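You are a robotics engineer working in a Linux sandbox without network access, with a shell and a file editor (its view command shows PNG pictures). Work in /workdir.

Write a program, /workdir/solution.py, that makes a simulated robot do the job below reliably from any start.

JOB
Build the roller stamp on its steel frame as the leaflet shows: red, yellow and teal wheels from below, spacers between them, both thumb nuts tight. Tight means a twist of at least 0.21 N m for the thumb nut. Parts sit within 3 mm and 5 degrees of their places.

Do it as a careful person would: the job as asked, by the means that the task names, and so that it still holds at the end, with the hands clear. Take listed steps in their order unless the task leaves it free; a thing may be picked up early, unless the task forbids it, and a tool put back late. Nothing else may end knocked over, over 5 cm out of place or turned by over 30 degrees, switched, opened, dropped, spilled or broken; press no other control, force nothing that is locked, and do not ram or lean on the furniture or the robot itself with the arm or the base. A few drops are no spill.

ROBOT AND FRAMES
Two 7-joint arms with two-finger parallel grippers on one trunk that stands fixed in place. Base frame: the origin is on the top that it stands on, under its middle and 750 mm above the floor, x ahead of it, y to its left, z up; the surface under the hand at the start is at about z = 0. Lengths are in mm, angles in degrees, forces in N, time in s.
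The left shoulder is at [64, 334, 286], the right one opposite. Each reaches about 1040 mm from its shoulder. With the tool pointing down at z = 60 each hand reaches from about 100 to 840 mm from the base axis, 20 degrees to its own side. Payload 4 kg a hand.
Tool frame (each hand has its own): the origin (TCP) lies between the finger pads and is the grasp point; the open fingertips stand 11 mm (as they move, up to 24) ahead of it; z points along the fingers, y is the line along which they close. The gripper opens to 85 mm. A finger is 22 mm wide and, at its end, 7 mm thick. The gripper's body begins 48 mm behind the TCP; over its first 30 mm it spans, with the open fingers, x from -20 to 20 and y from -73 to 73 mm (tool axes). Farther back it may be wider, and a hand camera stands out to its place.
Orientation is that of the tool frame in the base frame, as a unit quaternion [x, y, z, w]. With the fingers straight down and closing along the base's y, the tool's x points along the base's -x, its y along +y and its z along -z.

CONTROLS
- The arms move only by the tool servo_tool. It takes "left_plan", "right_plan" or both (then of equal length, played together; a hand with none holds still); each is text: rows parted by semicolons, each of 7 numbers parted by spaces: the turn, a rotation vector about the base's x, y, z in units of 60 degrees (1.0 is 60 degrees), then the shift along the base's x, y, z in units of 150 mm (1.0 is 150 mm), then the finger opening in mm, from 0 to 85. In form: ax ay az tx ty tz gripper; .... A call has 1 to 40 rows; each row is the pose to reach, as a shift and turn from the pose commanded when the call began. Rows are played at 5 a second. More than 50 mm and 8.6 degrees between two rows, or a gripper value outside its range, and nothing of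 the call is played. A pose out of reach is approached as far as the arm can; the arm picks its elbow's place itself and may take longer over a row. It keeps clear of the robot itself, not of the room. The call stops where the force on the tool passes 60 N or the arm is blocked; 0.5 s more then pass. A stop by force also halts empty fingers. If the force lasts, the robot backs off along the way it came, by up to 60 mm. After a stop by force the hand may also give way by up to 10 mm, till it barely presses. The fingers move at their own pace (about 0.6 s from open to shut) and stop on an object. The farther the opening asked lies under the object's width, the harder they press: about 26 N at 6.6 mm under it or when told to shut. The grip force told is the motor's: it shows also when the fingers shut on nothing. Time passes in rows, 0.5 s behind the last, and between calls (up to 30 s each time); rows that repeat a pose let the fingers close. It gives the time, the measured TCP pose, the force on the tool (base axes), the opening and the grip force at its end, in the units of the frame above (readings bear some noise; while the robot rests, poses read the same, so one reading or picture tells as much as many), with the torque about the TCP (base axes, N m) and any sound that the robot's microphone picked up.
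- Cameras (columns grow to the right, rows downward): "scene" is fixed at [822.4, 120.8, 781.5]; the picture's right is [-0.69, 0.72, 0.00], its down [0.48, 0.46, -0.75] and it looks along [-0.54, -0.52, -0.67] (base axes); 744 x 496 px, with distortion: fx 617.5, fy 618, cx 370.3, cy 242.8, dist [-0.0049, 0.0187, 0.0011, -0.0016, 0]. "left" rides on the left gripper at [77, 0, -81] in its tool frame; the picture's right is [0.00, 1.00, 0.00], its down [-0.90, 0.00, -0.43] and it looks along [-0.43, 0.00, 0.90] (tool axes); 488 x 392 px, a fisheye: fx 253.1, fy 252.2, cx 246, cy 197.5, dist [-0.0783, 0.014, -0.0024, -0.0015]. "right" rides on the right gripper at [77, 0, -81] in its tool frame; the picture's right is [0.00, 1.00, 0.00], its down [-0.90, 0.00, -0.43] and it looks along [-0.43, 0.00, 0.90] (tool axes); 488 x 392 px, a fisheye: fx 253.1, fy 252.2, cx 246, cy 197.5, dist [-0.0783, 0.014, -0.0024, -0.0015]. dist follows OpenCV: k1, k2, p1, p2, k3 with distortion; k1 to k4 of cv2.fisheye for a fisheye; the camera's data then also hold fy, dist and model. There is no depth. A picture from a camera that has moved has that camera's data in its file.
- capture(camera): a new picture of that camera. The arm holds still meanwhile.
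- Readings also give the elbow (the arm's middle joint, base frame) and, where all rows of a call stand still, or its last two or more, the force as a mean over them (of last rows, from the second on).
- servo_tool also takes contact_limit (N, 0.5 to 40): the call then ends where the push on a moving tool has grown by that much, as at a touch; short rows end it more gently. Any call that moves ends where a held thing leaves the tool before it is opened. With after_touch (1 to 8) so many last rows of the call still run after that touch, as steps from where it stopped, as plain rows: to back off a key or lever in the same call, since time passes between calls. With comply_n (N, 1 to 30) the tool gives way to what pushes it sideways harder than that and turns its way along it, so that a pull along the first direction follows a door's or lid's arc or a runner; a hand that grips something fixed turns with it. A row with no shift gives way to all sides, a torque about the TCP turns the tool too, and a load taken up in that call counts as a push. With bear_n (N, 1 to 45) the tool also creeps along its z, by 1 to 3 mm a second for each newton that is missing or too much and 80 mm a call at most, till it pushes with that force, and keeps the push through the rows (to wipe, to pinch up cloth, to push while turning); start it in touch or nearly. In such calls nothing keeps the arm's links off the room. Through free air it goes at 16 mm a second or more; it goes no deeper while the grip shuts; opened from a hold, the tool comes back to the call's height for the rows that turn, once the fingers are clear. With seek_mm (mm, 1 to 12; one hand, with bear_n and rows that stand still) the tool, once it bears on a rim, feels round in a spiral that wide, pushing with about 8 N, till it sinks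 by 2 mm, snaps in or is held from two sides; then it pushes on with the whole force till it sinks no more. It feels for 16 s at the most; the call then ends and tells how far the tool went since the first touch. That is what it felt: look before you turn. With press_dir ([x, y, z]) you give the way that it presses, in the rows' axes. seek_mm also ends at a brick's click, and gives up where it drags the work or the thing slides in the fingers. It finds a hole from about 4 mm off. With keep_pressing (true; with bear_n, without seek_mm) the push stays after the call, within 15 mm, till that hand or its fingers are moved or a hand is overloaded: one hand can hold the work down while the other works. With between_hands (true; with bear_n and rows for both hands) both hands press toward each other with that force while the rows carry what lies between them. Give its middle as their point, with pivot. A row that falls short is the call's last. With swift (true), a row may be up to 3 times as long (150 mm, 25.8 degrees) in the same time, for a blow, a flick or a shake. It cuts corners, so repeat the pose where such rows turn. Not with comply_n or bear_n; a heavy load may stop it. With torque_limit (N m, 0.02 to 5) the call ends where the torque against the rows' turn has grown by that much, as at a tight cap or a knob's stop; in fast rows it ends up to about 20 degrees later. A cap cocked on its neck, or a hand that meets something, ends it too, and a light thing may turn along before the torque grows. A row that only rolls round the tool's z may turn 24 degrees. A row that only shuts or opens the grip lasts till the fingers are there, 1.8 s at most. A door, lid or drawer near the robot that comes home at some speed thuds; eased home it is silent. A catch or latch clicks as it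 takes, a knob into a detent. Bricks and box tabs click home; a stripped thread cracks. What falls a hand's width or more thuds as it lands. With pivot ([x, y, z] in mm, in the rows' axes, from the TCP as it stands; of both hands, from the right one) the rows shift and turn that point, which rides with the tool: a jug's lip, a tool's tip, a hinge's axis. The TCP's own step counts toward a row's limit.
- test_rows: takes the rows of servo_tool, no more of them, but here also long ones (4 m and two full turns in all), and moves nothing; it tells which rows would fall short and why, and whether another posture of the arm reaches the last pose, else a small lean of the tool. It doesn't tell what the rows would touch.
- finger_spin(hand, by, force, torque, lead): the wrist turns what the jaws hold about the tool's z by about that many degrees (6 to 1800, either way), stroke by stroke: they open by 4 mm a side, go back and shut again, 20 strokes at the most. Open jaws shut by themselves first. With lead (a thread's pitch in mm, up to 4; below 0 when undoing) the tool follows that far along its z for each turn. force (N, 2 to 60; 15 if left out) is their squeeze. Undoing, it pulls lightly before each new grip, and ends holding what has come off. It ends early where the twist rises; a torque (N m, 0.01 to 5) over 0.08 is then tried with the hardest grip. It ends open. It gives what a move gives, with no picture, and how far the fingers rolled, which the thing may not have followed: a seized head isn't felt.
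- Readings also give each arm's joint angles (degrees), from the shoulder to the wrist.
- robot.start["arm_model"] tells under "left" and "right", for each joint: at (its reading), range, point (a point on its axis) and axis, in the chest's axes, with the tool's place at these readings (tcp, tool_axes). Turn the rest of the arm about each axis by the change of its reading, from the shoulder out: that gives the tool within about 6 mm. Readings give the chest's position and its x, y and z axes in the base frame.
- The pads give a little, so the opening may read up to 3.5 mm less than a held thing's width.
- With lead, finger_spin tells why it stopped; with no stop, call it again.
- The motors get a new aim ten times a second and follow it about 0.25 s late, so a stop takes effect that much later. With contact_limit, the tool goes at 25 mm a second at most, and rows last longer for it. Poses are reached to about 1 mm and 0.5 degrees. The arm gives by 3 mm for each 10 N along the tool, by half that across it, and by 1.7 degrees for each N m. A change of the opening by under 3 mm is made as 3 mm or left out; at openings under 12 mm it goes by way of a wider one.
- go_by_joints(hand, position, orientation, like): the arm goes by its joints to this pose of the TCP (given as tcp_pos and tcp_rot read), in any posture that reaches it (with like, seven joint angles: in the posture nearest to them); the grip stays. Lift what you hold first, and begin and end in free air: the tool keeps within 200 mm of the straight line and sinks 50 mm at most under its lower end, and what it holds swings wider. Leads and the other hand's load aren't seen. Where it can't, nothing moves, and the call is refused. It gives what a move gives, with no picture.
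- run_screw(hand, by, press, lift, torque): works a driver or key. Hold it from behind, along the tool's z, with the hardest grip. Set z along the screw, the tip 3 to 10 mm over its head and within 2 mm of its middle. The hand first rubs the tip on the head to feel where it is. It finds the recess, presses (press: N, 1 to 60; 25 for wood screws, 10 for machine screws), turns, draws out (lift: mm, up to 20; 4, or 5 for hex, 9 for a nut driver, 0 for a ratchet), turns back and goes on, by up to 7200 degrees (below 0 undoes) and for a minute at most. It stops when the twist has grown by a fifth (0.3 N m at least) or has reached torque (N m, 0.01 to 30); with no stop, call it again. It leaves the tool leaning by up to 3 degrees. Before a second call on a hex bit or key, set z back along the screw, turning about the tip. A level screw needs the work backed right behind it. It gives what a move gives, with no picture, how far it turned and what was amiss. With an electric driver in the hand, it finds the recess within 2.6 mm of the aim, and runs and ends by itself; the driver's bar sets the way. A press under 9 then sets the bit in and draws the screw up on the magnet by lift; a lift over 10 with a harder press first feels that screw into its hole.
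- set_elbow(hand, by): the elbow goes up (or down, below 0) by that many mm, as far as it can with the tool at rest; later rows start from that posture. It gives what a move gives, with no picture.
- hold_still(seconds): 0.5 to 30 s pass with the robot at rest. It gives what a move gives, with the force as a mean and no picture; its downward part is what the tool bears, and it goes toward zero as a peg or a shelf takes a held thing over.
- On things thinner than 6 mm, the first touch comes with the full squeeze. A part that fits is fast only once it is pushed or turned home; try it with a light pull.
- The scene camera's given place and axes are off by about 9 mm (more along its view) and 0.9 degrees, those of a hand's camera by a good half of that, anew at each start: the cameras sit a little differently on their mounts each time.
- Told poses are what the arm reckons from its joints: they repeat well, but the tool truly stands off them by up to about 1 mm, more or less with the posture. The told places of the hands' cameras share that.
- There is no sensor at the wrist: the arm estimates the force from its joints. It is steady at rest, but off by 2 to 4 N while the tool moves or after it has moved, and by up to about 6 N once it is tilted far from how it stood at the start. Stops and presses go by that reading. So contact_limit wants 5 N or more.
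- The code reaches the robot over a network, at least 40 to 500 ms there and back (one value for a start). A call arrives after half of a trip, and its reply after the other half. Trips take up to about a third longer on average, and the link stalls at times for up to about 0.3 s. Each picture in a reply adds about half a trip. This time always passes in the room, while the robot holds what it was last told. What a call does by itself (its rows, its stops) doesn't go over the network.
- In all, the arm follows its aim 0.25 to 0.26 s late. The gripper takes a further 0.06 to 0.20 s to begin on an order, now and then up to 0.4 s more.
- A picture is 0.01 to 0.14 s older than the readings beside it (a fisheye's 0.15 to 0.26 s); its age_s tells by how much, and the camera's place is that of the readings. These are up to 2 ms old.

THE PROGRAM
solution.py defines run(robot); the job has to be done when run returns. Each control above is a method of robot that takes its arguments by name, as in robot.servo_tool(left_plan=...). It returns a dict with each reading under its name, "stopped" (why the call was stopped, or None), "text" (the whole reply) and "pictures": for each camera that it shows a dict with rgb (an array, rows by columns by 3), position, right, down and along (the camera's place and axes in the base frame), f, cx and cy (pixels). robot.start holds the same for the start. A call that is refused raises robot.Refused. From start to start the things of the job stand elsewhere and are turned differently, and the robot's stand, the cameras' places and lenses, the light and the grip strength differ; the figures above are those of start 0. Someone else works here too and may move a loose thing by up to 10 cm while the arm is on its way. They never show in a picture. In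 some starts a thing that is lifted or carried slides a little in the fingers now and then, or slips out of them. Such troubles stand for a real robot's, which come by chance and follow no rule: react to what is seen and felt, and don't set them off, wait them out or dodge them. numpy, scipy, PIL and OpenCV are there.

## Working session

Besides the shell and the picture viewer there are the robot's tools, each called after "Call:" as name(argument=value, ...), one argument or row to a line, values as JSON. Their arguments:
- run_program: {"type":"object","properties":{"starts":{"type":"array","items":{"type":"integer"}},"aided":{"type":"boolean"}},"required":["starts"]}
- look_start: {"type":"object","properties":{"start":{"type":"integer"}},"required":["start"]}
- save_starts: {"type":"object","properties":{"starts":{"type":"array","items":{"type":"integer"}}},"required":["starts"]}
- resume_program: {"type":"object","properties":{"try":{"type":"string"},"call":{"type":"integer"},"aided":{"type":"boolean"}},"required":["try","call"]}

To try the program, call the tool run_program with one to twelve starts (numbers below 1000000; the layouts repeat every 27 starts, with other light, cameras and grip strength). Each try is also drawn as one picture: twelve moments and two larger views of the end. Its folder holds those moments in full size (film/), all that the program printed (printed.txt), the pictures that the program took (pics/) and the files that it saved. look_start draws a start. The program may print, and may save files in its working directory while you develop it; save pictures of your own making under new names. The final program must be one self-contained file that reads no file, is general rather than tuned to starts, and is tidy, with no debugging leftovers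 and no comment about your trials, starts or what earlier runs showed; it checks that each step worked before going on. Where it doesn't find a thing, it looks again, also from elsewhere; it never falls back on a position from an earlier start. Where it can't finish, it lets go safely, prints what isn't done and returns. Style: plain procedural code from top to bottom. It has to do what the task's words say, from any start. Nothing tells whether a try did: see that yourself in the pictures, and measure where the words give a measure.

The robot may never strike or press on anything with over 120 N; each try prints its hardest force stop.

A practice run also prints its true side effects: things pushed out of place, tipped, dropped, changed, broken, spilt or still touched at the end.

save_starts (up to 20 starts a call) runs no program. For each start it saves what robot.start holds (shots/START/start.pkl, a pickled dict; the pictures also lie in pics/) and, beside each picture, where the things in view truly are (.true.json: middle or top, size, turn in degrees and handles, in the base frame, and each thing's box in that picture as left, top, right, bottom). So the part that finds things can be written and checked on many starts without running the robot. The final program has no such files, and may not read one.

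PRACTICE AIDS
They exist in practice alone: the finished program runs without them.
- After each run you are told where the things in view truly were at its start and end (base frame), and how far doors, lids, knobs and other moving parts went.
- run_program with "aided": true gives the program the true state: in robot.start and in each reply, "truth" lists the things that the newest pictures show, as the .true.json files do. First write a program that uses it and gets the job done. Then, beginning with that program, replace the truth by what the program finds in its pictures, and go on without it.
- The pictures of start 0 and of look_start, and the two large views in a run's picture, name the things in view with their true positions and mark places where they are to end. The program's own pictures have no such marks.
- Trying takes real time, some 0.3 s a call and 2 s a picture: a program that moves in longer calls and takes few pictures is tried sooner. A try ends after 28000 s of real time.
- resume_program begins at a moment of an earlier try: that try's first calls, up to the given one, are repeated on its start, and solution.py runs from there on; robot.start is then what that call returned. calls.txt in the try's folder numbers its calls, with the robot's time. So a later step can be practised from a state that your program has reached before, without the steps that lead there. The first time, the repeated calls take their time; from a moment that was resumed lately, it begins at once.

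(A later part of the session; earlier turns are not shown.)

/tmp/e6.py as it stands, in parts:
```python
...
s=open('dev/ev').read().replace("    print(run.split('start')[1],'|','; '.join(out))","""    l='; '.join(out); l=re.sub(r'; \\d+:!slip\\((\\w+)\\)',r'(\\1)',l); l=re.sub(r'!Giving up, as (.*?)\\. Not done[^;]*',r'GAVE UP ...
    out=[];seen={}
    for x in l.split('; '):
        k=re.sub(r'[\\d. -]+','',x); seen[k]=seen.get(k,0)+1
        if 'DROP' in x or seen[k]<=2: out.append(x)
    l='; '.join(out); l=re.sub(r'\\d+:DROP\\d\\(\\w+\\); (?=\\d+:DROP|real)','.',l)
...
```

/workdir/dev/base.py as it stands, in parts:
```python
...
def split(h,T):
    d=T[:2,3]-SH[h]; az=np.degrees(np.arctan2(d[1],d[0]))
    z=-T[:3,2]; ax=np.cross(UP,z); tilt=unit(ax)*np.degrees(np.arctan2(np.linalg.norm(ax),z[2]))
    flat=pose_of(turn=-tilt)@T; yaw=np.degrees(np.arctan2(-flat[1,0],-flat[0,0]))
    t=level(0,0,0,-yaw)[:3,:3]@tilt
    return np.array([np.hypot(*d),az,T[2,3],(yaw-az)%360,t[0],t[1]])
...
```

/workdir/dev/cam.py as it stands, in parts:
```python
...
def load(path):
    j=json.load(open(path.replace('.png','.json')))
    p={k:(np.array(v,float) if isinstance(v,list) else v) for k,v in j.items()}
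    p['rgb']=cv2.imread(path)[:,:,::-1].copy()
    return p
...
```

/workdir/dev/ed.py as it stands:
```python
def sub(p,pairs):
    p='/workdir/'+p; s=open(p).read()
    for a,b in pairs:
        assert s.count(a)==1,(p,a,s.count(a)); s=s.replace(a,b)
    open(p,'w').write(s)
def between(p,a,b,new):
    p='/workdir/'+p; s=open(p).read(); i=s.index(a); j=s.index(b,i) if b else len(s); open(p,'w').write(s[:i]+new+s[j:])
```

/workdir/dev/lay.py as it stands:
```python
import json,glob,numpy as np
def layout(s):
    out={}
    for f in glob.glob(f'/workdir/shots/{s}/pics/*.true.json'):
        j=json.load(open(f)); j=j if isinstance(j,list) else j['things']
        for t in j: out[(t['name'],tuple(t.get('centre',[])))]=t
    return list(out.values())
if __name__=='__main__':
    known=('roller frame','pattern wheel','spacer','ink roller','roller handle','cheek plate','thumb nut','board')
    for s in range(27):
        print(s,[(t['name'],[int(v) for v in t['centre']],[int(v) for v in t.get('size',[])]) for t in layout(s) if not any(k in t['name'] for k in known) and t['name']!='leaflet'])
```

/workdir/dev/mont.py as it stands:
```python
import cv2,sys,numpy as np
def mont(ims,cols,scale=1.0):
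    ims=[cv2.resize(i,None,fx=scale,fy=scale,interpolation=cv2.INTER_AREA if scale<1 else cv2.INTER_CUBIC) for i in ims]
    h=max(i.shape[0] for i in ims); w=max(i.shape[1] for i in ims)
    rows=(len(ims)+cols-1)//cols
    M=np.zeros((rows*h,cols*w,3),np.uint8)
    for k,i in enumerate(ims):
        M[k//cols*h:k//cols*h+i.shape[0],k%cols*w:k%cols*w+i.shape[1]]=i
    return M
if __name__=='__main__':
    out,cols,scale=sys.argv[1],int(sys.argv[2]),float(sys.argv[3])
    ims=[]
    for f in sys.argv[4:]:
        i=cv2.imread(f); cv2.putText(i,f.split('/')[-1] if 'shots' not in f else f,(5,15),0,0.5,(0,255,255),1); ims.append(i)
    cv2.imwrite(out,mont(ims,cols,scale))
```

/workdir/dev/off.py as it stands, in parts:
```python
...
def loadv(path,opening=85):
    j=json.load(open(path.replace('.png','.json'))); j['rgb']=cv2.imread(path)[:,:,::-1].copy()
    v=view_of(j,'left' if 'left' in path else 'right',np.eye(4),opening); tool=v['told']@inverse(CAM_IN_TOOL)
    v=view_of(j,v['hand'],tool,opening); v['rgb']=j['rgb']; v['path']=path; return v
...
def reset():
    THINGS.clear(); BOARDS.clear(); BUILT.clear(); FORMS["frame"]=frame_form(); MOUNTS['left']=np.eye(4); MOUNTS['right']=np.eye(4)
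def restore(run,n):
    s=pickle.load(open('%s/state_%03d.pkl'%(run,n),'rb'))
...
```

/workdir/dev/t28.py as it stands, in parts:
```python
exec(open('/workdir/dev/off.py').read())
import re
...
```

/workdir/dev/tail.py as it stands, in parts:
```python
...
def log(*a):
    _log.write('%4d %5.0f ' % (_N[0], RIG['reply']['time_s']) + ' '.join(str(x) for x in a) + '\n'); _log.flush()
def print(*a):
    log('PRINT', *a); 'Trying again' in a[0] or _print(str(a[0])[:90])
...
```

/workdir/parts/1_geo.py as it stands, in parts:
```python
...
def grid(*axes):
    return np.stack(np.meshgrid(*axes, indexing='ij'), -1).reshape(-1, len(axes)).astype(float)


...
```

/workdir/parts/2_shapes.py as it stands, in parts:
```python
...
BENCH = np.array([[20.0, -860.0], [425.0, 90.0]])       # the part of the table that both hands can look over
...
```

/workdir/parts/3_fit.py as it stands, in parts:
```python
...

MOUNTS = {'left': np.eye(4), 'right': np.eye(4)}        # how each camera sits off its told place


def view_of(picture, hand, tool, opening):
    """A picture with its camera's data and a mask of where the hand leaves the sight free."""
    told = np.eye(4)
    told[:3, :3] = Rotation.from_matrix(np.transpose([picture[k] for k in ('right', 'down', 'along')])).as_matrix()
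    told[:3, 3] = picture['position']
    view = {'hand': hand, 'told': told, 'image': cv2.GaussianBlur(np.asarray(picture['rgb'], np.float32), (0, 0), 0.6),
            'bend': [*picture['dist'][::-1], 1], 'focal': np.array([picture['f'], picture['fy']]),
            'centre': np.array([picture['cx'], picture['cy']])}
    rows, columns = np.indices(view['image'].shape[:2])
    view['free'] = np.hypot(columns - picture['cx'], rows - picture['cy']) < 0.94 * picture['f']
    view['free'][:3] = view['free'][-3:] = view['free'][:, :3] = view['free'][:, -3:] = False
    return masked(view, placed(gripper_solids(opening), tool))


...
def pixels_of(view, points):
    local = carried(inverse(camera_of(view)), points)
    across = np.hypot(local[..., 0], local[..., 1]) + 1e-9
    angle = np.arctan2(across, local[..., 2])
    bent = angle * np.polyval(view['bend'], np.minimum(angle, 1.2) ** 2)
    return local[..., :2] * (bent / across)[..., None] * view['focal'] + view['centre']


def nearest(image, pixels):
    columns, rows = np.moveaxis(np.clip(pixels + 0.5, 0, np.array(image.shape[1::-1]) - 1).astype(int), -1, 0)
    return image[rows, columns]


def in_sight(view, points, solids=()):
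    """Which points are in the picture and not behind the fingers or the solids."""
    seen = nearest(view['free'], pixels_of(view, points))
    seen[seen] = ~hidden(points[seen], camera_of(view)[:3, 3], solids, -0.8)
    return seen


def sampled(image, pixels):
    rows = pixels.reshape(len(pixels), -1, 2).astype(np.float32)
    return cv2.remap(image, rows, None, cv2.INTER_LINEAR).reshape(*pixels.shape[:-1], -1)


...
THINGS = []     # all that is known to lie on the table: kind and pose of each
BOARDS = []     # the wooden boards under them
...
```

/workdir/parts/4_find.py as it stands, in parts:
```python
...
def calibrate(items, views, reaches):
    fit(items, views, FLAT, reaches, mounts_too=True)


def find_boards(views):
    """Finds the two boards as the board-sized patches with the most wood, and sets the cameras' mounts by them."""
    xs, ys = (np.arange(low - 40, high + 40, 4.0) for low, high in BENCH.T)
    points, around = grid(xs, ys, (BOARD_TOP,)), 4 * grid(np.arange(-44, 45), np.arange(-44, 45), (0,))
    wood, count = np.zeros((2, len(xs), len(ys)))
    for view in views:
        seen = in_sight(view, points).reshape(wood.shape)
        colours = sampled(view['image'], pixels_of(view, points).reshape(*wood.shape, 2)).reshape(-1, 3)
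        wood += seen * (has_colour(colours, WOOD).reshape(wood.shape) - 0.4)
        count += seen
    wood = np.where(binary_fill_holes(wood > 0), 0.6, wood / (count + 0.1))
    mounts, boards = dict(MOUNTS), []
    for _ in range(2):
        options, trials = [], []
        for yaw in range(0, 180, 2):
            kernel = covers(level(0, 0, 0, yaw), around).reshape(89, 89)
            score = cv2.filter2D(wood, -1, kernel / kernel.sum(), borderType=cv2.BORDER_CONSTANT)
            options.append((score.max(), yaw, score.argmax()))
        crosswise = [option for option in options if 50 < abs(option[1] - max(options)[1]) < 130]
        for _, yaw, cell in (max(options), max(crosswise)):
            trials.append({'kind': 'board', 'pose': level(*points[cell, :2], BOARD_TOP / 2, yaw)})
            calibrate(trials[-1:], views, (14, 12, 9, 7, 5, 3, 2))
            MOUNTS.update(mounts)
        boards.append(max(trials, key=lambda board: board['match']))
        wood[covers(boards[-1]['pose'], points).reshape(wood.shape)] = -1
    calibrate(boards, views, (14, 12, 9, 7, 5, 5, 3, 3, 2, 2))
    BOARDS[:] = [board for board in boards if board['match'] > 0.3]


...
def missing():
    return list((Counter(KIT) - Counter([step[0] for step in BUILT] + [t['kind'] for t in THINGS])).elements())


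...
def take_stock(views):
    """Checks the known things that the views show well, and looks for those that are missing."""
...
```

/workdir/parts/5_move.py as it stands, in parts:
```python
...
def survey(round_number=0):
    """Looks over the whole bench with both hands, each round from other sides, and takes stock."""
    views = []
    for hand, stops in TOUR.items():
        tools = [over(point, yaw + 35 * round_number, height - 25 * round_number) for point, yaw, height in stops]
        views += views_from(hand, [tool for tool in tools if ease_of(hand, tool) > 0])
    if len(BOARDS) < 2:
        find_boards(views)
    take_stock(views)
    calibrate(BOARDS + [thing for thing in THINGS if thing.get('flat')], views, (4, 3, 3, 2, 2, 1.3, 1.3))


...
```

```bash
cd /workdir; dev/ev $(cd runs; ls -d 045_start1{42,43,44,45,46,47,48,49,50,51}); cat dev/tail.py
```

```text
142 | 23:SURVEY []; 43:put handleR; 71:put frameL; 149:!the yellow wheel unseen(yellowR); real 1506 cpu 95
143 | 23:SURVEY []; 43:put frameL; 263:put handleL; 288:put handleL; real 1609 cpu 99
144 | 23:SURVEY []; 41:put frameL; real 1466 cpu 84
145 | 23:SURVEY []; 42:put frameL; 44:slid frameL 1.6/0.0/-0°; 192:replan tealR; real 1431 cpu 87
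146 | 23:SURVEY []; 44:put handleL; 69:put frameL; real 1520 cpu 90
147 | 23:SURVEY []; 41:put frameL; 105:LOST spacerR; 107:slid spacerR -2.8/-0.0/-0°; 282:put handleL; 306:put handleL; 308:slid handleL -1.9/-0.0/0°; real 1622 cpu 98
148 | 23:SURVEY []; 43:put frameL; 63:replan redR; 265:put handleL; real 1473 cpu 89
149 | 23:SURVEY []; 41:put frameL; 43:slid frameL -1.8/-0.0/0°; real 1418 cpu 83
150 | 23:SURVEY []; 43:put handleL; 69:put frameL; 299:put handleL; real 1523 cpu 96
151 | 23:SURVEY []; 38:put handleR; 65:put frameL; 67:slid frameL 3.5/3.2/2°; real 1530 cpu 94


# ======== development only
import time as _time, pickle as _pickle
_log = open('log.txt', 'w'); _T0 = _time.time(); _TRUTH = {}
np.set_printoptions(suppress=True, linewidth=220, precision=1)
_print = print
def log(*a):
    _log.write('%4d %5.0f ' % (_N[0], RIG['reply']['time_s']) + ' '.join(str(x) for x in a) + '\n'); _log.flush()
def print(*a):
    log('PRINT', *a); 'Trying again' in a[0] or _print(str(a[0])[:90])
_N = [0]
def yaw_of(pose):
    return np.degrees(np.arctan2(pose[1, 0], pose[0, 0]))
def tilt_of(pose):
    return np.degrees(np.arccos(min(1, abs(pose[2, 2]))))
_TRUE={'frame':'roller frame','red wheel':'red pattern','yellow wheel':'yellow pattern','teal wheel':'teal pattern','blue wheel':'blue pattern','spacer':'spacer','ink roller':'ink roller','handle':'roller handle','cheek plate':'cheek plate','thumb nut':'thumb nut','board':' board','rails':'zzz'}
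def _err(item):
    c = carried(item['pose'], {'frame': (0, 0, 39), 'handle': (39, 0, 0)}.get(item['kind'], (0, 0, 0)))
    ts = [t for t in _TRUTH.get('now', []) if _TRUE[item['kind']] in t['name'] and 'centre' in t]
    if not ts: return ''
    t = min(ts, key=lambda t: np.linalg.norm(c - t['centre'])); e = c - t['centre']
    dy = wrapped(yaw_of(item['pose']) - t.get('yaw', 0)) if item['kind'] in ('frame', 'handle', 'cheek plate') else 0
    return 'ERR %s dyaw %.1f tilt %.0f/%s' % (e.round(1), dy, tilt_of(item['pose']), t.get('tilt'))
def _d(item):
    return '%s %s yaw %.1f tilt %.1f q %.2f m %.2f n %d %s' % (item['kind'], item['pose'][:3, 3].round(1), yaw_of(item['pose']), tilt_of(item['pose']), item.get('quality', 0), item.get('match', 0), item.get('shown', 0), '' if item.get('flat') else 'LEANS')
class _Spy:
    def __init__(self, robot): self._r = robot; self.start = robot.start; self.Refused = robot.Refused
    def __getattr__(self, name):
        def call(**kw):
            r = getattr(self._r, name)(**kw); _N[0] += 1
            if name == 'capture':
                if 'truth' in r: _TRUTH['now'] = r['truth']
            elif name != 'test_rows':
                h = kw.get('hand') or ('left' if 'left_plan' in kw else 'right')
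                extra = [l for l in r['text'].split('\n') if not l.startswith(('left_', 'right_', 'chest', 'time_s', 'head pan', 'left joints', 'right joints', 'stopped'))]
                if r['stopped'] or extra or name != 'servo_tool' or _VERBOSE:
                    log('   .', name, h, {k: v for k, v in kw.items() if 'plan' not in k and k != 'hand'}, r[h + '_tcp_pos'], 'F', r[h + '_force'], 'w', r[h + '_width'], 'Q', np.round(r[h + '_joint angles']).astype(int).tolist(), (r['stopped'] or '')[:90].replace('the force on the tool changed', 'touch'), ' | '.join(extra)[:200])
            return r
        return call
_VERBOSE = False
def _wrap(name, before=None, after=None):
    f = globals()[name]
    def g(*a, **k):
        if before: before(*a, **k)
        t = _time.process_time(); r = f(*a, **k); t = _time.process_time() - t
        if after: after(r, *a, **k)
        if t > 8: log('   slow', name, round(t))
        return r
    globals()[name] = g
def _mv(m):
    if not m: return None
    return '%s cost %.2f grip %.2f w %d pick %s place %s at %s' % (m['hand'], m['cost'], m['grip']['cost'], m['grip']['width'], posture_of(m['hand'], m['start'] @ m['grip']['pose']).round(0) if 'start' in m else '', posture_of(m['hand'], m['goal'] @ m['grip']['pose']).round(0), m['goal'][:3, 3].round(0))
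_wrap('follow', after=lambda r, t, v, *a: log('  follow', r, len(v), _d(t), _err(t)))
_wrap('take', before=lambda p, m: log('TAKE', p['kind'], _mv(m)), after=lambda r, p, m: log('  took', r, width_of(m['hand']), (inverse(HANDS[m['hand']]['grip'])[:3, 3] - inverse(m['grip']['pose'])[:3, 3]).round(1) if r else ''))
_wrap('measure_grip', before=lambda h, v: _TRUTH.update(grip=HANDS[h]['grip']), after=lambda r, h, v: log('  grip', r, (inverse(HANDS[h]['grip'])[:3, 3] - inverse(_TRUTH['grip'])[:3, 3]).round(1), turn_between(inverse(_TRUTH['grip']), inverse(HANDS[h]['grip'])).round(1), _err(HANDS[h]['held'])))
_wrap('thread_on', after=lambda r, h, s, t, *a: log('  thread', r, HANDS[h]['held']['pose'][:3, 3].round(1), 'seat', seat_of(s)[:3, 3].round(1)))
_wrap('put_down', before=lambda h, g: log('PUT', h, g[:3, 3].round(0), round(yaw_of(g))))
_wrap('survey', after=lambda r, *a: (log('SURVEY missing', missing(), [round(float(b['match']), 2) for b in BOARDS], [np.r_[MOUNTS[h][:3, 3], turn_between(np.eye(4), MOUNTS[h])].round(1).tolist() for h in MOUNTS]), [log('     ', _d(t)) for t in THINGS if t['kind'] != 'rails' and (t['quality'] < 0.52 or not t['flat'])]))
_wrap('look_around', before=lambda p: log('AROUND', np.round(p)), after=lambda r, p: log('  missing', missing()))
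_wrap('choose_site', after=lambda r: log('SITE', r[:3, 3], round(yaw_of(r))))
_wrap('within_reach', after=lambda r, h, t, b: r or log('  UNREACHABLE', h, t[:3, 3].round(), posture_of(h, t).round()))
_wrap('see_nut', after=lambda r, s, v: log('  nut', s[1], r.round(1), 'post', seat_of(s)[:2, 3].round(1), _err({'kind': 'thumb nut', 'pose': pose_of(r)})))
def _firm(h, v):
    p = HANDS[h]['held']; f = fitted(p, [v], (6, 1, 0, 0, 0, 0), (4, 2.5, 1.3), axes=tool_of(h)[:3, :3]); log('  firm %.2f m %.2f / %.2f' % (offset_of(f['pose'], p['pose'])[0], f['match'], p['match']))
_wrap('measure_grip', before=_firm)
_wrap('notice_moves', after=lambda r, p, v, *a: r and log('  NOTICED', [(t['kind'], _err(t)) for t in neighbours(p) if t['kind'] != 'rails']))
_wrap('work_down', before=lambda h, g: _TRUTH.update(n=_N[0]), after=lambda r, h, g: log('  worked', _N[0] - _TRUTH['n'], round(tool_of(h)[2, 3] - g[2, 3], 1)))
_wrap('push_aside', after=lambda r, p: log('PUSH', p['kind'], r and (r[0], r[1][:3, 3].round(), r[2][:3, 3].round())))
_wrap('slide_stamp', before=lambda m: log('SLIDE', _mv(m))); _wrap('move_aside'); _wrap('best_move')
def _save(tag):
    _pickle.dump(dict(THINGS=THINGS, BOARDS=BOARDS, BUILT=BUILT, MOUNTS=MOUNTS, HANDS=HANDS, frame=FORMS['frame'], site=RIG.get('site'), reply={k: v for k, v in RIG['reply'].items() if k != 'pictures'}), open('state_%03d.pkl' % _N[0], 'wb'))
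_wrap('work_at', before=lambda t, *a: (log('==== WORK', t.__name__, str(a)[:40]), _save(t.__name__)))
_wrap('look', after=lambda r, h: _save('look'))
_CH = {'left': -1, 'done': Counter()}
def _arm(r, p, m):
    if '_CHAOS' not in globals() or not r: return
    rnd = _CH.setdefault('rnd', np.random.default_rng(int(abs(RIG['robot'].start['left_tcp_pos'][0]) * 10 + abs(RIG['robot'].start['pictures']['scene']['position'][0]) * 1000) + _CHAOS.get('seed', 0)))
    key = (p['kind'], len(BUILT)); _CH['left'] = -1
    if _CH['done'][key] or rnd.random() > _CHAOS.get(p['kind'], _CHAOS['*']): return
    _CH['done'][key] += 1; _CH['left'] = int(rnd.choice(4, p=_CHAOS['where']))
    if _CH['left'] == 0: _drop(m['hand'])
def _drop(h):
    p = HANDS[h]['held']; log('DROP', p['kind'], _CH['left'], p['pose'][:3, 3].round()); _CH['left'] = -1
    HANDS[h]['opening'] = min(85, max(width_of(h) + 5, 15)); control('servo_tool', **plan_of(h, [tool_of(h)]))
    HANDS[h]['opening'] = 0; control('servo_tool', **plan_of(h, [tool_of(h)]))
    forget(p); HANDS[h]['held'] = None
    raise Trouble('a part slipped out of the fingers')
_wrap('take', after=_arm)
_swing = swing
def swing(h, goal):
    if HANDS[h]['held'] is not None and _CH['left'] == 1:
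        poses = path_to(h, goal)[:22]; k = int(_CH['rnd'].random() * len(poses)); rows = plan_of(h, poses[:k + 4])[h + '_plan'].split(';')
        rows = [r if i < k else r.rsplit(' ', 1)[0] + ' %.1f' % min(85, width_of(h) + 5) for i, r in enumerate(rows)]
        control('servo_tool', **{h + '_plan': ';'.join(rows)}); _drop(h)
    _swing(h, goal)
    if HANDS[h]['held'] is not None and _CH['left'] > 1:
        if _CH['left'] == 2 or _CH.get('second'): _CH['second'] = False; _drop(h)
        _CH['second'] = True
_wrap('search_tumbled', after=lambda r, k, v: log('  tumbled', r and _d(r), r and _err(r)))
_run = run
def run(robot):
    try:
        if '_RESUMES' in globals():
            import base64, zlib
            _, _CALL, _RESUME = min(_RESUMES, key=lambda r: abs(r[0] - robot.start['time_s']))
            s = _pickle.loads(zlib.decompress(base64.b64decode(_RESUME)))
            THINGS[:] = s['THINGS']; BOARDS[:] = s['BOARDS']; BUILT[:] = s['BUILT']; MOUNTS.update(s['MOUNTS']); [HANDS[h].update(s['HANDS'][h], shunned=[]) for h in HANDS]; FORMS['frame'] = assembly_form(BUILT); _N[0] = _CALL
            if s['site'] is not None: RIG['site'] = s['site']
            w = work_at; skip = [(2 + len(BUILT)) if s['site'] is not None else 1]
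            def later(*a):
                skip[0] -= 1
                if skip[0] < 0: w(*a)
            globals()['work_at'] = later
        _run(_Spy(robot))
    except Exception:
        import traceback; log(traceback.format_exc()); _print(traceback.format_exc()[-300:])
    log('END real', round(_time.time() - _T0), 'cpu', round(_time.process_time()))
```

```bash
cd /workdir; python3 - <<'E'
exec(open('/workdir/dev/ed.py').read())
sub('parts/3_fit.py',[("""        # how each camera sits off its told place
""","""        # how each camera sits off its told place
GAINS = {'left': np.ones(3), 'right': np.ones(3)}       # on red, green and blue, against each camera's colour cast
"""),
("""    view = {'hand': hand, 'told': told, 'image': cv2.GaussianBlur(np.asarray(picture['rgb'], np.float32), (0, 0), 0.6),
""","""    view = {'hand': hand, 'told': told, 'image': cv2.GaussianBlur(tinted(picture['rgb'], GAINS[hand]), (0, 0), 0.6),
"""),
("""def view_of(""","""def tinted(image, gains):
    return np.minimum(image * gains, 255).astype(np.float32)


def view_of(""")])
sub('parts/4_find.py',[("""def find_boards(views):""",'''def balance_colours(views):
    """Takes a camera's colour cast out of these views of it and all later ones, by the grey of the table."""
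    points = grid(*(np.arange(low, high, 12.0) for low, high in BENCH.T), (0,))
    colours = np.concatenate([sampled(view['image'], pixels_of(view, points))[in_sight(view, points)]
                              for view in views]) + 1
    cast = np.median(colours / colours[:, 1:2], 0)
    GAINS[views[0]['hand']] *= cast.max() / cast
    for view in views:
        view['image'] = tinted(view['image'], cast.max() / cast)


def find_boards(views):''')])
sub('parts/5_move.py',[("""    if len(BOARDS) < 2:
        find_boards(views)
""","""    if len(BOARDS) < 2:
        for hand in GAINS:
            balance_colours([view for view in views if view['hand'] == hand])
        find_boards(views)
""")])
sub('dev/off.py',[("MOUNTS['right']=np.eye(4)\n","MOUNTS['right']=np.eye(4); GAINS.update(left=np.ones(3),right=np.ones(3))\n"),("MOUNTS.update(s['MOUNTS']);","MOUNTS.update(s['MOUNTS']); GAINS.update(s.get('GAINS',{}));")])
sub('dev/tail.py',[("MOUNTS=MOUNTS,","MOUNTS=MOUNTS, GAINS=GAINS,"),("MOUNTS.update(s['MOUNTS']);","MOUNTS.update(s['MOUNTS']); GAINS.update(s.get('GAINS', {}));"),("for h in MOUNTS]),","for h in MOUNTS], [GAINS[h].round(2).tolist() for h in GAINS]),")])
E
cat dev/res | head -30
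cat > dev/t29.py <<'E'
exec(open('/workdir/dev/off.py').read())
# t29 [cast r,b] starts...   survey offline with / without balance
runs,_=pickle.load(open('dev/casts.pkl','rb'))
args=sys.argv[1:]; cast=np.ones(3); gain=1; wb=True
while args and not args[0].isdigit():
    a=args.pop(0)
    if a=='raw': wb=False
    else: cast=np.exp([float(x) for x in a.split(':')[1].split(',')])
search_tumbled=lambda *a: None
for n in ([int(a) for a in args] or sorted(runs)):
    r,ps=runs[n]; reset(); views=[loadv(p) for p in ps]
    for v in views: v['image']=tinted(v['image'],cast)
    t=time.time()
    if wb:
        for h in GAINS: balance_colours([v for v in views if v['hand']==h])
    find_boards(views); take_stock(views)
    calibrate(BOARDS + [thing for thing in THINGS if thing.get('flat')], views, (4, 3, 3, 2, 2, 1.3, 1.3))
    its=[t for t in THINGS if t['kind']!='rails']; w=min(its,key=lambda t:t['quality']) if its else None
    print(n,'missing',missing(),'boards',[round(float(b['match']),2) for b in BOARDS],'mean q %.3f'%np.mean([t['quality'] for t in its]),'worst',w and (w['kind'],round(float(w['quality']),2)),'leans',[t['kind'] for t in its if not t['flat']],GAINS['left'],GAINS['right'],flush=True)
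E
(python3 dev/t29.py 152 90 132 73 96 84 9 37 76 > dev/o1.txt &  python3 dev/t29.py raw 152 90 132 73 96 84 9 37 76 > dev/o2.txt; wait); cat dev/o1.txt dev/o2.txt
```

```text
#!/usr/bin/env python3
# dev/res [fast] RUN:n ... : a build that resumes from any of these moments
import sys,base64,zlib,os,pickle
args=sys.argv[1:]; fast=args[0]=='fast'; os.system('/workdir/dev/mk'+' fast'*fast); R=[]
for a in args[fast:]:
    run,n=a.split(':'); b=open('/workdir/runs/%s/state_%03d.pkl'%(run,int(n)),'rb').read(); s=pickle.loads(b); s['reply'].pop('truth',None); s['frame']=None
    R.append((s['reply']['time_s'],int(n),base64.b64encode(zlib.compress(pickle.dumps(s))).decode()))
open('/workdir/solution.py','a').write('\n_RESUMES = %r\n'%R)
152 missing [] boards [0.68, 0.66] mean q 0.834 worst ('frame', 0.66) leans [] [1.   1.03 1.14] [1.   1.26 1.49]
90 missing [] boards [0.57, 0.55] mean q 0.743 worst ('teal wheel', 0.65) leans [] [1.1  1.05 1.  ] [1.16 1.08 1.  ]
132 missing [] boards [0.61, 0.56] mean q 0.785 worst ('blue wheel', 0.65) leans [] [1.07 1.03 1.  ] [1.16 1.06 1.  ]
73 missing [] boards [0.57, 0.66] mean q 0.822 worst ('teal wheel', 0.69) leans [] [1.1  1.03 1.  ] [1.15 1.03 1.  ]
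96 missing [] boards [0.63, 0.62] mean q 0.822 worst ('frame', 0.66) leans [] [1.12 1.03 1.  ] [1.   1.08 1.14]
84 missing [] boards [0.59, 0.59] mean q 0.805 worst ('teal wheel', 0.67) leans [] [1.04 1.   1.09] [1.   1.03 1.15]
9 missing [] boards [0.61, 0.58] mean q 0.783 worst ('frame', 0.67) leans [] [1.03 1.   1.04] [1.   1.07 1.17]
37 missing [] boards [0.61, 0.63] mean q 0.799 worst ('frame', 0.71) leans [] [1.01 1.   1.07] [1.   1.06 1.16]
76 missing [] boards [0.57, 0.59] mean q 0.805 worst ('frame', 0.69) leans [] [1.01 1.   1.08] [1.04 1.   1.08]
152 missing ['teal wheel', 'ink roller', 'cheek plate'] boards [] mean q 0.508 worst ('handle', 0.42) leans ['handle'] [1. 1. 1.] [1. 1. 1.]
90 missing [] boards [0.55, 0.57] mean q 0.743 worst ('teal wheel', 0.64) leans [] [1. 1. 1.] [1. 1. 1.]
132 missing [] boards [0.61, 0.56] mean q 0.787 worst ('blue wheel', 0.65) leans [] [1. 1. 1.] [1. 1. 1.]
73 missing [] boards [0.57, 0.65] mean q 0.826 worst ('teal wheel', 0.68) leans [] [1. 1. 1.] [1. 1. 1.]
96 missing [] boards [0.62, 0.62] mean q 0.818 worst ('frame', 0.66) leans [] [1. 1. 1.] [1. 1. 1.]
84 missing [] boards [0.59, 0.57] mean q 0.796 worst ('teal wheel', 0.68) leans [] [1. 1. 1.] [1. 1. 1.]
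9 missing [] boards [0.61, 0.57] mean q 0.775 worst ('frame', 0.66) leans [] [1. 1. 1.] [1. 1. 1.]
37 missing [] boards [0.47, 0.63] mean q 0.792 worst ('frame', 0.71) leans [] [1. 1. 1.] [1. 1. 1.]
76 missing [] boards [0.57, 0.58] mean q 0.803 worst ('frame', 0.69) leans [] [1. 1. 1.] [1. 1. 1.]
```

Call:
save_starts(
  starts=[1000,1001,1002,1003,1004,1005,1006,1007,1008,1009,1010,1011,1012,1013,1014,1015,1016,1017,1018,1019],
)

```text
shots/1000: start.pkl, pics/000_scene.true.json, pics/000_right.true.json, pics/000_left.true.json
shots/1001: start.pkl, pics/000_scene.true.json, pics/000_right.true.json, pics/000_left.true.json
shots/1002: start.pkl, pics/000_scene.true.json, pics/000_right.true.json, pics/000_left.true.json
shots/1003: start.pkl, pics/000_scene.true.json, pics/000_right.true.json, pics/000_left.true.json
shots/1004: start.pkl, pics/000_scene.true.json, pics/000_right.true.json, pics/000_left.true.json
shots/1005: start.pkl, pics/000_scene.true.json, pics/000_right.true.json, pics/000_left.true.json
shots/1006: start.pkl, pics/000_scene.true.json, pics/000_right.true.json, pics/000_left.true.json
shots/1007: start.pkl, pics/000_scene.true.json, pics/000_right.true.json, pics/000_left.true.json
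shots/1008: start.pkl, pics/000_scene.true.json, pics/000_right.true.json, pics/000_left.true.json
shots/1009: start.pkl, pics/000_scene.true.json, pics/000_right.true.json, pics/000_left.true.json
shots/1010: start.pkl, pics/000_scene.true.json, pics/000_right.true.json, pics/000_left.true.json
shots/1011: start.pkl, pics/000_scene.true.json, pics/000_right.true.json, pics/000_left.true.json
shots/1012: start.pkl, pics/000_scene.true.json, pics/000_right.true.json, pics/000_left.true.json
shots/1013: start.pkl, pics/000_scene.true.json, pics/000_right.true.json, pics/000_left.true.json
shots/1014: start.pkl, pics/000_scene.true.json, pics/000_right.true.json, pics/000_left.true.json
shots/1015: start.pkl, pics/000_scene.true.json, pics/000_right.true.json, pics/000_left.true.json
shots/1016: start.pkl, pics/000_scene.true.json, pics/000_right.true.json, pics/000_left.true.json
shots/1017: start.pkl, pics/000_scene.true.json, pics/000_right.true.json, pics/000_left.true.json
shots/1018: start.pkl, pics/000_scene.true.json, pics/000_right.true.json, pics/000_left.true.json
shots/1019: start.pkl, pics/000_scene.true.json, pics/000_right.true.json, pics/000_left.true.json
```

Call:
save_starts(
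  starts=[1020,1021,1022,1023,1024,1025,1026,1027,1028,1029,1030,1031,1032,1033,1034,1035,1036,1037,1038,1039],
)

```text
shots/1020: start.pkl, pics/000_scene.true.json, pics/000_right.true.json, pics/000_left.true.json
shots/1021: start.pkl, pics/000_scene.true.json, pics/000_right.true.json, pics/000_left.true.json
shots/1022: start.pkl, pics/000_scene.true.json, pics/000_right.true.json, pics/000_left.true.json
shots/1023: start.pkl, pics/000_scene.true.json, pics/000_right.true.json, pics/000_left.true.json
shots/1024: start.pkl, pics/000_scene.true.json, pics/000_right.true.json, pics/000_left.true.json
shots/1025: start.pkl, pics/000_scene.true.json, pics/000_right.true.json, pics/000_left.true.json
shots/1026: start.pkl, pics/000_scene.true.json, pics/000_right.true.json, pics/000_left.true.json
shots/1027: start.pkl, pics/000_scene.true.json, pics/000_right.true.json, pics/000_left.true.json
shots/1028: start.pkl, pics/000_scene.true.json, pics/000_right.true.json, pics/000_left.true.json
shots/1029: start.pkl, pics/000_scene.true.json, pics/000_right.true.json, pics/000_left.true.json
shots/1030: start.pkl, pics/000_scene.true.json, pics/000_right.true.json, pics/000_left.true.json
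shots/1031: start.pkl, pics/000_scene.true.json, pics/000_right.true.json, pics/000_left.true.json
shots/1032: start.pkl, pics/000_scene.true.json, pics/000_right.true.json, pics/000_left.true.json
shots/1033: start.pkl, pics/000_scene.true.json, pics/000_right.true.json, pics/000_left.true.json
shots/1034: start.pkl, pics/000_scene.true.json, pics/000_right.true.json, pics/000_left.true.json
shots/1035: start.pkl, pics/000_scene.true.json, pics/000_right.true.json, pics/000_left.true.json
shots/1036: start.pkl, pics/000_scene.true.json, pics/000_right.true.json, pics/000_left.true.json
shots/1037: start.pkl, pics/000_scene.true.json, pics/000_right.true.json, pics/000_left.true.json
shots/1038: start.pkl, pics/000_scene.true.json, pics/000_right.true.json, pics/000_left.true.json
shots/1039: start.pkl, pics/000_scene.true.json, pics/000_right.true.json, pics/000_left.true.json
```

Call:
save_starts(
  starts=[1040,1041,1042,1043,1044,1045,1046,1047,1048,1049,1050,1051,1052,1053,1054,1055,1056,1057,1058,1059],
)

```text
shots/1040: start.pkl, pics/000_scene.true.json, pics/000_right.true.json, pics/000_left.true.json
shots/1041: start.pkl, pics/000_scene.true.json, pics/000_right.true.json, pics/000_left.true.json
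shots/1042: start.pkl, pics/000_scene.true.json, pics/000_right.true.json, pics/000_left.true.json
shots/1043: start.pkl, pics/000_scene.true.json, pics/000_right.true.json, pics/000_left.true.json
shots/1044: start.pkl, pics/000_scene.true.json, pics/000_right.true.json, pics/000_left.true.json
shots/1045: start.pkl, pics/000_scene.true.json, pics/000_right.true.json, pics/000_left.true.json
shots/1046: start.pkl, pics/000_scene.true.json, pics/000_right.true.json, pics/000_left.true.json
shots/1047: start.pkl, pics/000_scene.true.json, pics/000_right.true.json, pics/000_left.true.json
shots/1048: start.pkl, pics/000_scene.true.json, pics/000_right.true.json, pics/000_left.true.json
shots/1049: start.pkl, pics/000_scene.true.json, pics/000_right.true.json, pics/000_left.true.json
shots/1050: start.pkl, pics/000_scene.true.json, pics/000_right.true.json, pics/000_left.true.json
shots/1051: start.pkl, pics/000_scene.true.json, pics/000_right.true.json, pics/000_left.true.json
shots/1052: start.pkl, pics/000_scene.true.json, pics/000_right.true.json, pics/000_left.true.json
shots/1053: start.pkl, pics/000_scene.true.json, pics/000_right.true.json, pics/000_left.true.json
shots/1054: start.pkl, pics/000_scene.true.json, pics/000_right.true.json, pics/000_left.true.json
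shots/1055: start.pkl, pics/000_scene.true.json, pics/000_right.true.json, pics/000_left.true.json
shots/1056: start.pkl, pics/000_scene.true.json, pics/000_right.true.json, pics/000_left.true.json
shots/1057: start.pkl, pics/000_scene.true.json, pics/000_right.true.json, pics/000_left.true.json
shots/1058: start.pkl, pics/000_scene.true.json, pics/000_right.true.json, pics/000_left.true.json
shots/1059: start.pkl, pics/000_scene.true.json, pics/000_right.true.json, pics/000_left.true.json
```

Call:
save_starts(
  starts=[1060,1061,1062,1063,1064,1065,1066,1067,1068,1069,1070,1071,1072,1073,1074,1075,1076,1077,1078,1079],
)

```text
shots/1060: start.pkl, pics/000_scene.true.json, pics/000_right.true.json, pics/000_left.true.json
shots/1061: start.pkl, pics/000_scene.true.json, pics/000_right.true.json, pics/000_left.true.json
shots/1062: start.pkl, pics/000_scene.true.json, pics/000_right.true.json, pics/000_left.true.json
shots/1063: start.pkl, pics/000_scene.true.json, pics/000_right.true.json, pics/000_left.true.json
shots/1064: start.pkl, pics/000_scene.true.json, pics/000_right.true.json, pics/000_left.true.json
shots/1065: start.pkl, pics/000_scene.true.json, pics/000_right.true.json, pics/000_left.true.json
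shots/1066: start.pkl, pics/000_scene.true.json, pics/000_right.true.json, pics/000_left.true.json
shots/1067: start.pkl, pics/000_scene.true.json, pics/000_right.true.json, pics/000_left.true.json
shots/1068: start.pkl, pics/000_scene.true.json, pics/000_right.true.json, pics/000_left.true.json
shots/1069: start.pkl, pics/000_scene.true.json, pics/000_right.true.json, pics/000_left.true.json
shots/1070: start.pkl, pics/000_scene.true.json, pics/000_right.true.json, pics/000_left.true.json
shots/1071: start.pkl, pics/000_scene.true.json, pics/000_right.true.json, pics/000_left.true.json
shots/1072: start.pkl, pics/000_scene.true.json, pics/000_right.true.json, pics/000_left.true.json
shots/1073: start.pkl, pics/000_scene.true.json, pics/000_right.true.json, pics/000_left.true.json
shots/1074: start.pkl, pics/000_scene.true.json, pics/000_right.true.json, pics/000_left.true.json
shots/1075: start.pkl, pics/000_scene.true.json, pics/000_right.true.json, pics/000_left.true.json
shots/1076: start.pkl, pics/000_scene.true.json, pics/000_right.true.json, pics/000_left.true.json
shots/1077: start.pkl, pics/000_scene.true.json, pics/000_right.true.json, pics/000_left.true.json
shots/1078: start.pkl, pics/000_scene.true.json, pics/000_right.true.json, pics/000_left.true.json
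shots/1079: start.pkl, pics/000_scene.true.json, pics/000_right.true.json, pics/000_left.true.json
```

Call:
save_starts(
  starts=[1080,1081,1082,1083,1084,1085,1086,1087,1088,1089,1090,1091,1092,1093,1094,1095,1096,1097,1098,1099],
)

```text
shots/1080: start.pkl, pics/000_scene.true.json, pics/000_right.true.json, pics/000_left.true.json
shots/1081: start.pkl, pics/000_scene.true.json, pics/000_right.true.json, pics/000_left.true.json
shots/1082: start.pkl, pics/000_scene.true.json, pics/000_right.true.json, pics/000_left.true.json
shots/1083: start.pkl, pics/000_scene.true.json, pics/000_right.true.json, pics/000_left.true.json
shots/1084: start.pkl, pics/000_scene.true.json, pics/000_right.true.json, pics/000_left.true.json
shots/1085: start.pkl, pics/000_scene.true.json, pics/000_right.true.json, pics/000_left.true.json
shots/1086: start.pkl, pics/000_scene.true.json, pics/000_right.true.json, pics/000_left.true.json
shots/1087: start.pkl, pics/000_scene.true.json, pics/000_right.true.json, pics/000_left.true.json
shots/1088: start.pkl, pics/000_scene.true.json, pics/000_right.true.json, pics/000_left.true.json
shots/1089: start.pkl, pics/000_scene.true.json, pics/000_right.true.json, pics/000_left.true.json
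shots/1090: start.pkl, pics/000_scene.true.json, pics/000_right.true.json, pics/000_left.true.json
shots/1091: start.pkl, pics/000_scene.true.json, pics/000_right.true.json, pics/000_left.true.json
shots/1092: start.pkl, pics/000_scene.true.json, pics/000_right.true.json, pics/000_left.true.json
shots/1093: start.pkl, pics/000_scene.true.json, pics/000_right.true.json, pics/000_left.true.json
shots/1094: start.pkl, pics/000_scene.true.json, pics/000_right.true.json, pics/000_left.true.json
shots/1095: start.pkl, pics/000_scene.true.json, pics/000_right.true.json, pics/000_left.true.json
shots/1096: start.pkl, pics/000_scene.true.json, pics/000_right.true.json, pics/000_left.true.json
shots/1097: start.pkl, pics/000_scene.true.json, pics/000_right.true.json, pics/000_left.true.json
shots/1098: start.pkl, pics/000_scene.true.json, pics/000_right.true.json, pics/000_left.true.json
shots/1099: start.pkl, pics/000_scene.true.json, pics/000_right.true.json, pics/000_left.true.json
```

Call:
save_starts(
  starts=[1100,1101,1102,1103,1104,1105,1106,1107,1108,1109,1110,1111,1112,1113,1114,1115,1116,1117,1118,1119],
)

```text
shots/1100: start.pkl, pics/000_scene.true.json, pics/000_right.true.json, pics/000_left.true.json
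shots/1101: start.pkl, pics/000_scene.true.json, pics/000_right.true.json, pics/000_left.true.json
shots/1102: start.pkl, pics/000_scene.true.json, pics/000_right.true.json, pics/000_left.true.json
shots/1103: start.pkl, pics/000_scene.true.json, pics/000_right.true.json, pics/000_left.true.json
shots/1104: start.pkl, pics/000_scene.true.json, pics/000_right.true.json, pics/000_left.true.json
shots/1105: start.pkl, pics/000_scene.true.json, pics/000_right.true.json, pics/000_left.true.json
shots/1106: start.pkl, pics/000_scene.true.json, pics/000_right.true.json, pics/000_left.true.json
shots/1107: start.pkl, pics/000_scene.true.json, pics/000_right.true.json, pics/000_left.true.json
shots/1108: start.pkl, pics/000_scene.true.json, pics/000_right.true.json, pics/000_left.true.json
shots/1109: start.pkl, pics/000_scene.true.json, pics/000_right.true.json, pics/000_left.true.json
shots/1110: start.pkl, pics/000_scene.true.json, pics/000_right.true.json, pics/000_left.true.json
shots/1111: start.pkl, pics/000_scene.true.json, pics/000_right.true.json, pics/000_left.true.json
shots/1112: start.pkl, pics/000_scene.true.json, pics/000_right.true.json, pics/000_left.true.json
shots/1113: start.pkl, pics/000_scene.true.json, pics/000_right.true.json, pics/000_left.true.json
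shots/1114: start.pkl, pics/000_scene.true.json, pics/000_right.true.json, pics/000_left.true.json
shots/1115: start.pkl, pics/000_scene.true.json, pics/000_right.true.json, pics/000_left.true.json
shots/1116: start.pkl, pics/000_scene.true.json, pics/000_right.true.json, pics/000_left.true.json
shots/1117: start.pkl, pics/000_scene.true.json, pics/000_right.true.json, pics/000_left.true.json
shots/1118: start.pkl, pics/000_scene.true.json, pics/000_right.true.json, pics/000_left.true.json
shots/1119: start.pkl, pics/000_scene.true.json, pics/000_right.true.json, pics/000_left.true.json
```

Call:
save_starts(
  starts=[1120,1121,1122,1123,1124,1125,1126,1127,1128,1129,1130,1131,1132,1133,1134,1135,1136,1137,1138,1139],
)

```text
shots/1120: start.pkl, pics/000_scene.true.json, pics/000_right.true.json, pics/000_left.true.json
shots/1121: start.pkl, pics/000_scene.true.json, pics/000_right.true.json, pics/000_left.true.json
shots/1122: start.pkl, pics/000_scene.true.json, pics/000_right.true.json, pics/000_left.true.json
shots/1123: start.pkl, pics/000_scene.true.json, pics/000_right.true.json, pics/000_left.true.json
shots/1124: start.pkl, pics/000_scene.true.json, pics/000_right.true.json, pics/000_left.true.json
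shots/1125: start.pkl, pics/000_scene.true.json, pics/000_right.true.json, pics/000_left.true.json
shots/1126: start.pkl, pics/000_scene.true.json, pics/000_right.true.json, pics/000_left.true.json
shots/1127: start.pkl, pics/000_scene.true.json, pics/000_right.true.json, pics/000_left.true.json
shots/1128: start.pkl, pics/000_scene.true.json, pics/000_right.true.json, pics/000_left.true.json
shots/1129: start.pkl, pics/000_scene.true.json, pics/000_right.true.json, pics/000_left.true.json
shots/1130: start.pkl, pics/000_scene.true.json, pics/000_right.true.json, pics/000_left.true.json
shots/1131: start.pkl, pics/000_scene.true.json, pics/000_right.true.json, pics/000_left.true.json
shots/1132: start.pkl, pics/000_scene.true.json, pics/000_right.true.json, pics/000_left.true.json
shots/1133: start.pkl, pics/000_scene.true.json, pics/000_right.true.json, pics/000_left.true.json
shots/1134: start.pkl, pics/000_scene.true.json, pics/000_right.true.json, pics/000_left.true.json
shots/1135: start.pkl, pics/000_scene.true.json, pics/000_right.true.json, pics/000_left.true.json
shots/1136: start.pkl, pics/000_scene.true.json, pics/000_right.true.json, pics/000_left.true.json
shots/1137: start.pkl, pics/000_scene.true.json, pics/000_right.true.json, pics/000_left.true.json
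shots/1138: start.pkl, pics/000_scene.true.json, pics/000_right.true.json, pics/000_left.true.json
shots/1139: start.pkl, pics/000_scene.true.json, pics/000_right.true.json, pics/000_left.true.json
```

Call:
save_starts(
  starts=[1140,1141,1142,1143,1144,1145,1146,1147,1148,1149,1150,1151,1152,1153,1154,1155,1156,1157,1158,1159],
)

```text
shots/1140: start.pkl, pics/000_scene.true.json, pics/000_right.true.json, pics/000_left.true.json
shots/1141: start.pkl, pics/000_scene.true.json, pics/000_right.true.json, pics/000_left.true.json
shots/1142: start.pkl, pics/000_scene.true.json, pics/000_right.true.json, pics/000_left.true.json
shots/1143: start.pkl, pics/000_scene.true.json, pics/000_right.true.json, pics/000_left.true.json
shots/1144: start.pkl, pics/000_scene.true.json, pics/000_right.true.json, pics/000_left.true.json
shots/1145: start.pkl, pics/000_scene.true.json, pics/000_right.true.json, pics/000_left.true.json
shots/1146: start.pkl, pics/000_scene.true.json, pics/000_right.true.json, pics/000_left.true.json
shots/1147: start.pkl, pics/000_scene.true.json, pics/000_right.true.json, pics/000_left.true.json
shots/1148: start.pkl, pics/000_scene.true.json, pics/000_right.true.json, pics/000_left.true.json
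shots/1149: start.pkl, pics/000_scene.true.json, pics/000_right.true.json, pics/000_left.true.json
shots/1150: start.pkl, pics/000_scene.true.json, pics/000_right.true.json, pics/000_left.true.json
shots/1151: start.pkl, pics/000_scene.true.json, pics/000_right.true.json, pics/000_left.true.json
shots/1152: start.pkl, pics/000_scene.true.json, pics/000_right.true.json, pics/000_left.true.json
shots/1153: start.pkl, pics/000_scene.true.json, pics/000_right.true.json, pics/000_left.true.json
shots/1154: start.pkl, pics/000_scene.true.json, pics/000_right.true.json, pics/000_left.true.json
shots/1155: start.pkl, pics/000_scene.true.json, pics/000_right.true.json, pics/000_left.true.json
shots/1156: start.pkl, pics/000_scene.true.json, pics/000_right.true.json, pics/000_left.true.json
shots/1157: start.pkl, pics/000_scene.true.json, pics/000_right.true.json, pics/000_left.true.json
shots/1158: start.pkl, pics/000_scene.true.json, pics/000_right.true.json, pics/000_left.true.json
shots/1159: start.pkl, pics/000_scene.true.json, pics/000_right.true.json, pics/000_left.true.json
```

```bash
cd /workdir; cat > dev/t30.py <<'E'
exec(open('/workdir/dev/off.py').read())
import os
rows=[]
srcs=[(int(p.split('/')[1]),p) for p in glob.glob('shots/1[0-9][0-9][0-9]')]+[(n,r) for n,(r,_) in pickle.load(open('dev/casts.pkl','rb'))[0].items()]
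pts=grid(np.arange(20,415,6),np.arange(-860,90,6),(0,))
for n,d in sorted(srcs):
    for h in ('left','right'):
        p=d+'/pics/000_%s.png'%h
        if not os.path.exists(p): continue
        reset(); v=loadv(p); raw=v['rgb'].astype(np.float32)
        seen=in_sight(v,pts); px=pixels_of(v,pts[seen]); c=sampled(v['image'],px)+1
        l=np.log(c[:,[0,2]]/c[:,1:2]); k=np.abs(l-np.percentile(l,(30,70),axis=0)[[0,1],[0,1]]).sum(1)<0.08; m=np.median(l[k],0)
        g=raw.mean(2); hp=np.abs(g-cv2.GaussianBlur(g,(0,0),1.5)); noise=np.median(nearest(hp,px[k]))
        gm=lambda s: np.hypot(*[cv2.Sobel(cv2.GaussianBlur(g,(0,0),s),-1,a,1-a,ksize=1) for a in (0,1)])
        a,b=gm(0.3),gm(1.5); top=(b>np.percentile(b[v['free']],98))&v['free']; sharp=np.percentile(a[top],75)/np.percentile(b[top],75)
        rows.append((n,h,*m,np.median(c[k,1]),noise,sharp,np.mean(raw[v['free']].max(1)>250)))
for h in ('left','right'):
    R=[r for r in rows if r[1]==h]; A=np.array([r[2:] for r in R]); print(h,len(R)); print(np.percentile(A,[0,2,10,50,90,98,100],axis=0))
    for name,key in (('blue',lambda r:r[2]-r[3]),('red',lambda r:r[3]-r[2]),('green',lambda r:r[2]+r[3]),('pink',lambda r:-r[2]-r[3]),('dark',lambda r:r[4]),('bright',lambda r:-r[4]),('noisy',lambda r:-r[5]),('blurred',lambda r:r[6]),('glare',lambda r:-r[7])):
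        print('  ',name,[(r[0],round(float(abs(key(r))),2)) for r in sorted(R,key=key)[:5]])
E
python3 dev/t30.py
```

```text
left 287
[[ -0.12  -0.12 123.74   0.43   1.42   0.  ]
 [ -0.09  -0.09 132.48   0.49   1.48   0.  ]
 [ -0.06  -0.06 141.74   0.58   1.58   0.  ]
 [ -0.02  -0.02 160.49   0.85   1.8    0.  ]
 [  0.02   0.02 186.05   1.41   2.02   0.01]
 [  0.06   0.04 198.25   1.55   2.11   0.04]
 [  0.1    0.06 206.01   1.72   2.14   0.08]]
   blue [(1047, 0.16), (1015, 0.16), (1034, 0.14), (1096, 0.14), (94, 0.13)]
   red [(1106, 0.18), (1157, 0.17), (1055, 0.17), (1117, 0.17), (1011, 0.13)]
   green [(136, 0.14), (84, 0.12), (1040, 0.11), (1003, 0.1), (137, 0.1)]
   pink [(1117, 0.03), (1113, 0.02), (140, 0.02), (130, 0.02), (1127, 0.01)]
   dark [(56, 123.74), (58, 128.51), (1155, 129.45), (37, 130.23), (1107, 130.33)]
   bright [(1117, 206.01), (64, 205.77), (1153, 205.12), (141, 204.64), (28, 202.36)]
   noisy [(124, 1.72), (1144, 1.6), (34, 1.58), (1103, 1.58), (1081, 1.58)]
   blurred [(108, 1.42), (1094, 1.45), (1118, 1.46), (1153, 1.46), (144, 1.48)]
   glare [(141, 0.08), (138, 0.07), (1132, 0.05), (1117, 0.05), (1106, 0.05)]
right 287
[[ -0.12  -0.16  82.31   0.45   1.48   0.  ]
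 [ -0.09  -0.09  98.34   0.5    1.58   0.  ]
 [ -0.07  -0.06 112.5    0.58   1.64   0.  ]
 [ -0.02  -0.02 133.06   0.85   1.93   0.  ]
 [  0.02   0.02 160.29   1.41   2.2    0.01]
 [  0.07   0.05 180.33   1.56   2.28   0.01]
 [  0.22   0.08 188.19   1.72   2.38   0.03]]
   blue [(1033, 0.19), (1107, 0.15), (90, 0.15), (73, 0.15), (132, 0.15)]
   red [(152, 0.39), (1085, 0.18), (1069, 0.17), (9, 0.15), (1071, 0.14)]
   green [(149, 0.12), (76, 0.12), (1097, 0.1), (1109, 0.1), (1044, 0.1)]
   pink [(152, 0.06), (1028, 0.04), (134, 0.03), (96, 0.03), (1007, 0.02)]
   dark [(67, 82.31), (1118, 88.42), (84, 92.7), (1143, 92.77), (1063, 93.23)]
   bright [(83, 188.19), (1153, 187.06), (111, 185.55), (1106, 184.21), (1036, 184.05)]
   noisy [(27, 1.72), (48, 1.7), (1153, 1.58), (97, 1.58), (1081, 1.57)]
   blurred [(1078, 1.48), (1017, 1.54), (1052, 1.56), (1118, 1.57), (103, 1.58)]
   glare [(152, 0.03), (1005, 0.02), (1124, 0.02), (1036, 0.02), (64, 0.01)]
```

```bash
cd /workdir; dev/mk
```

```text
(no output)
```

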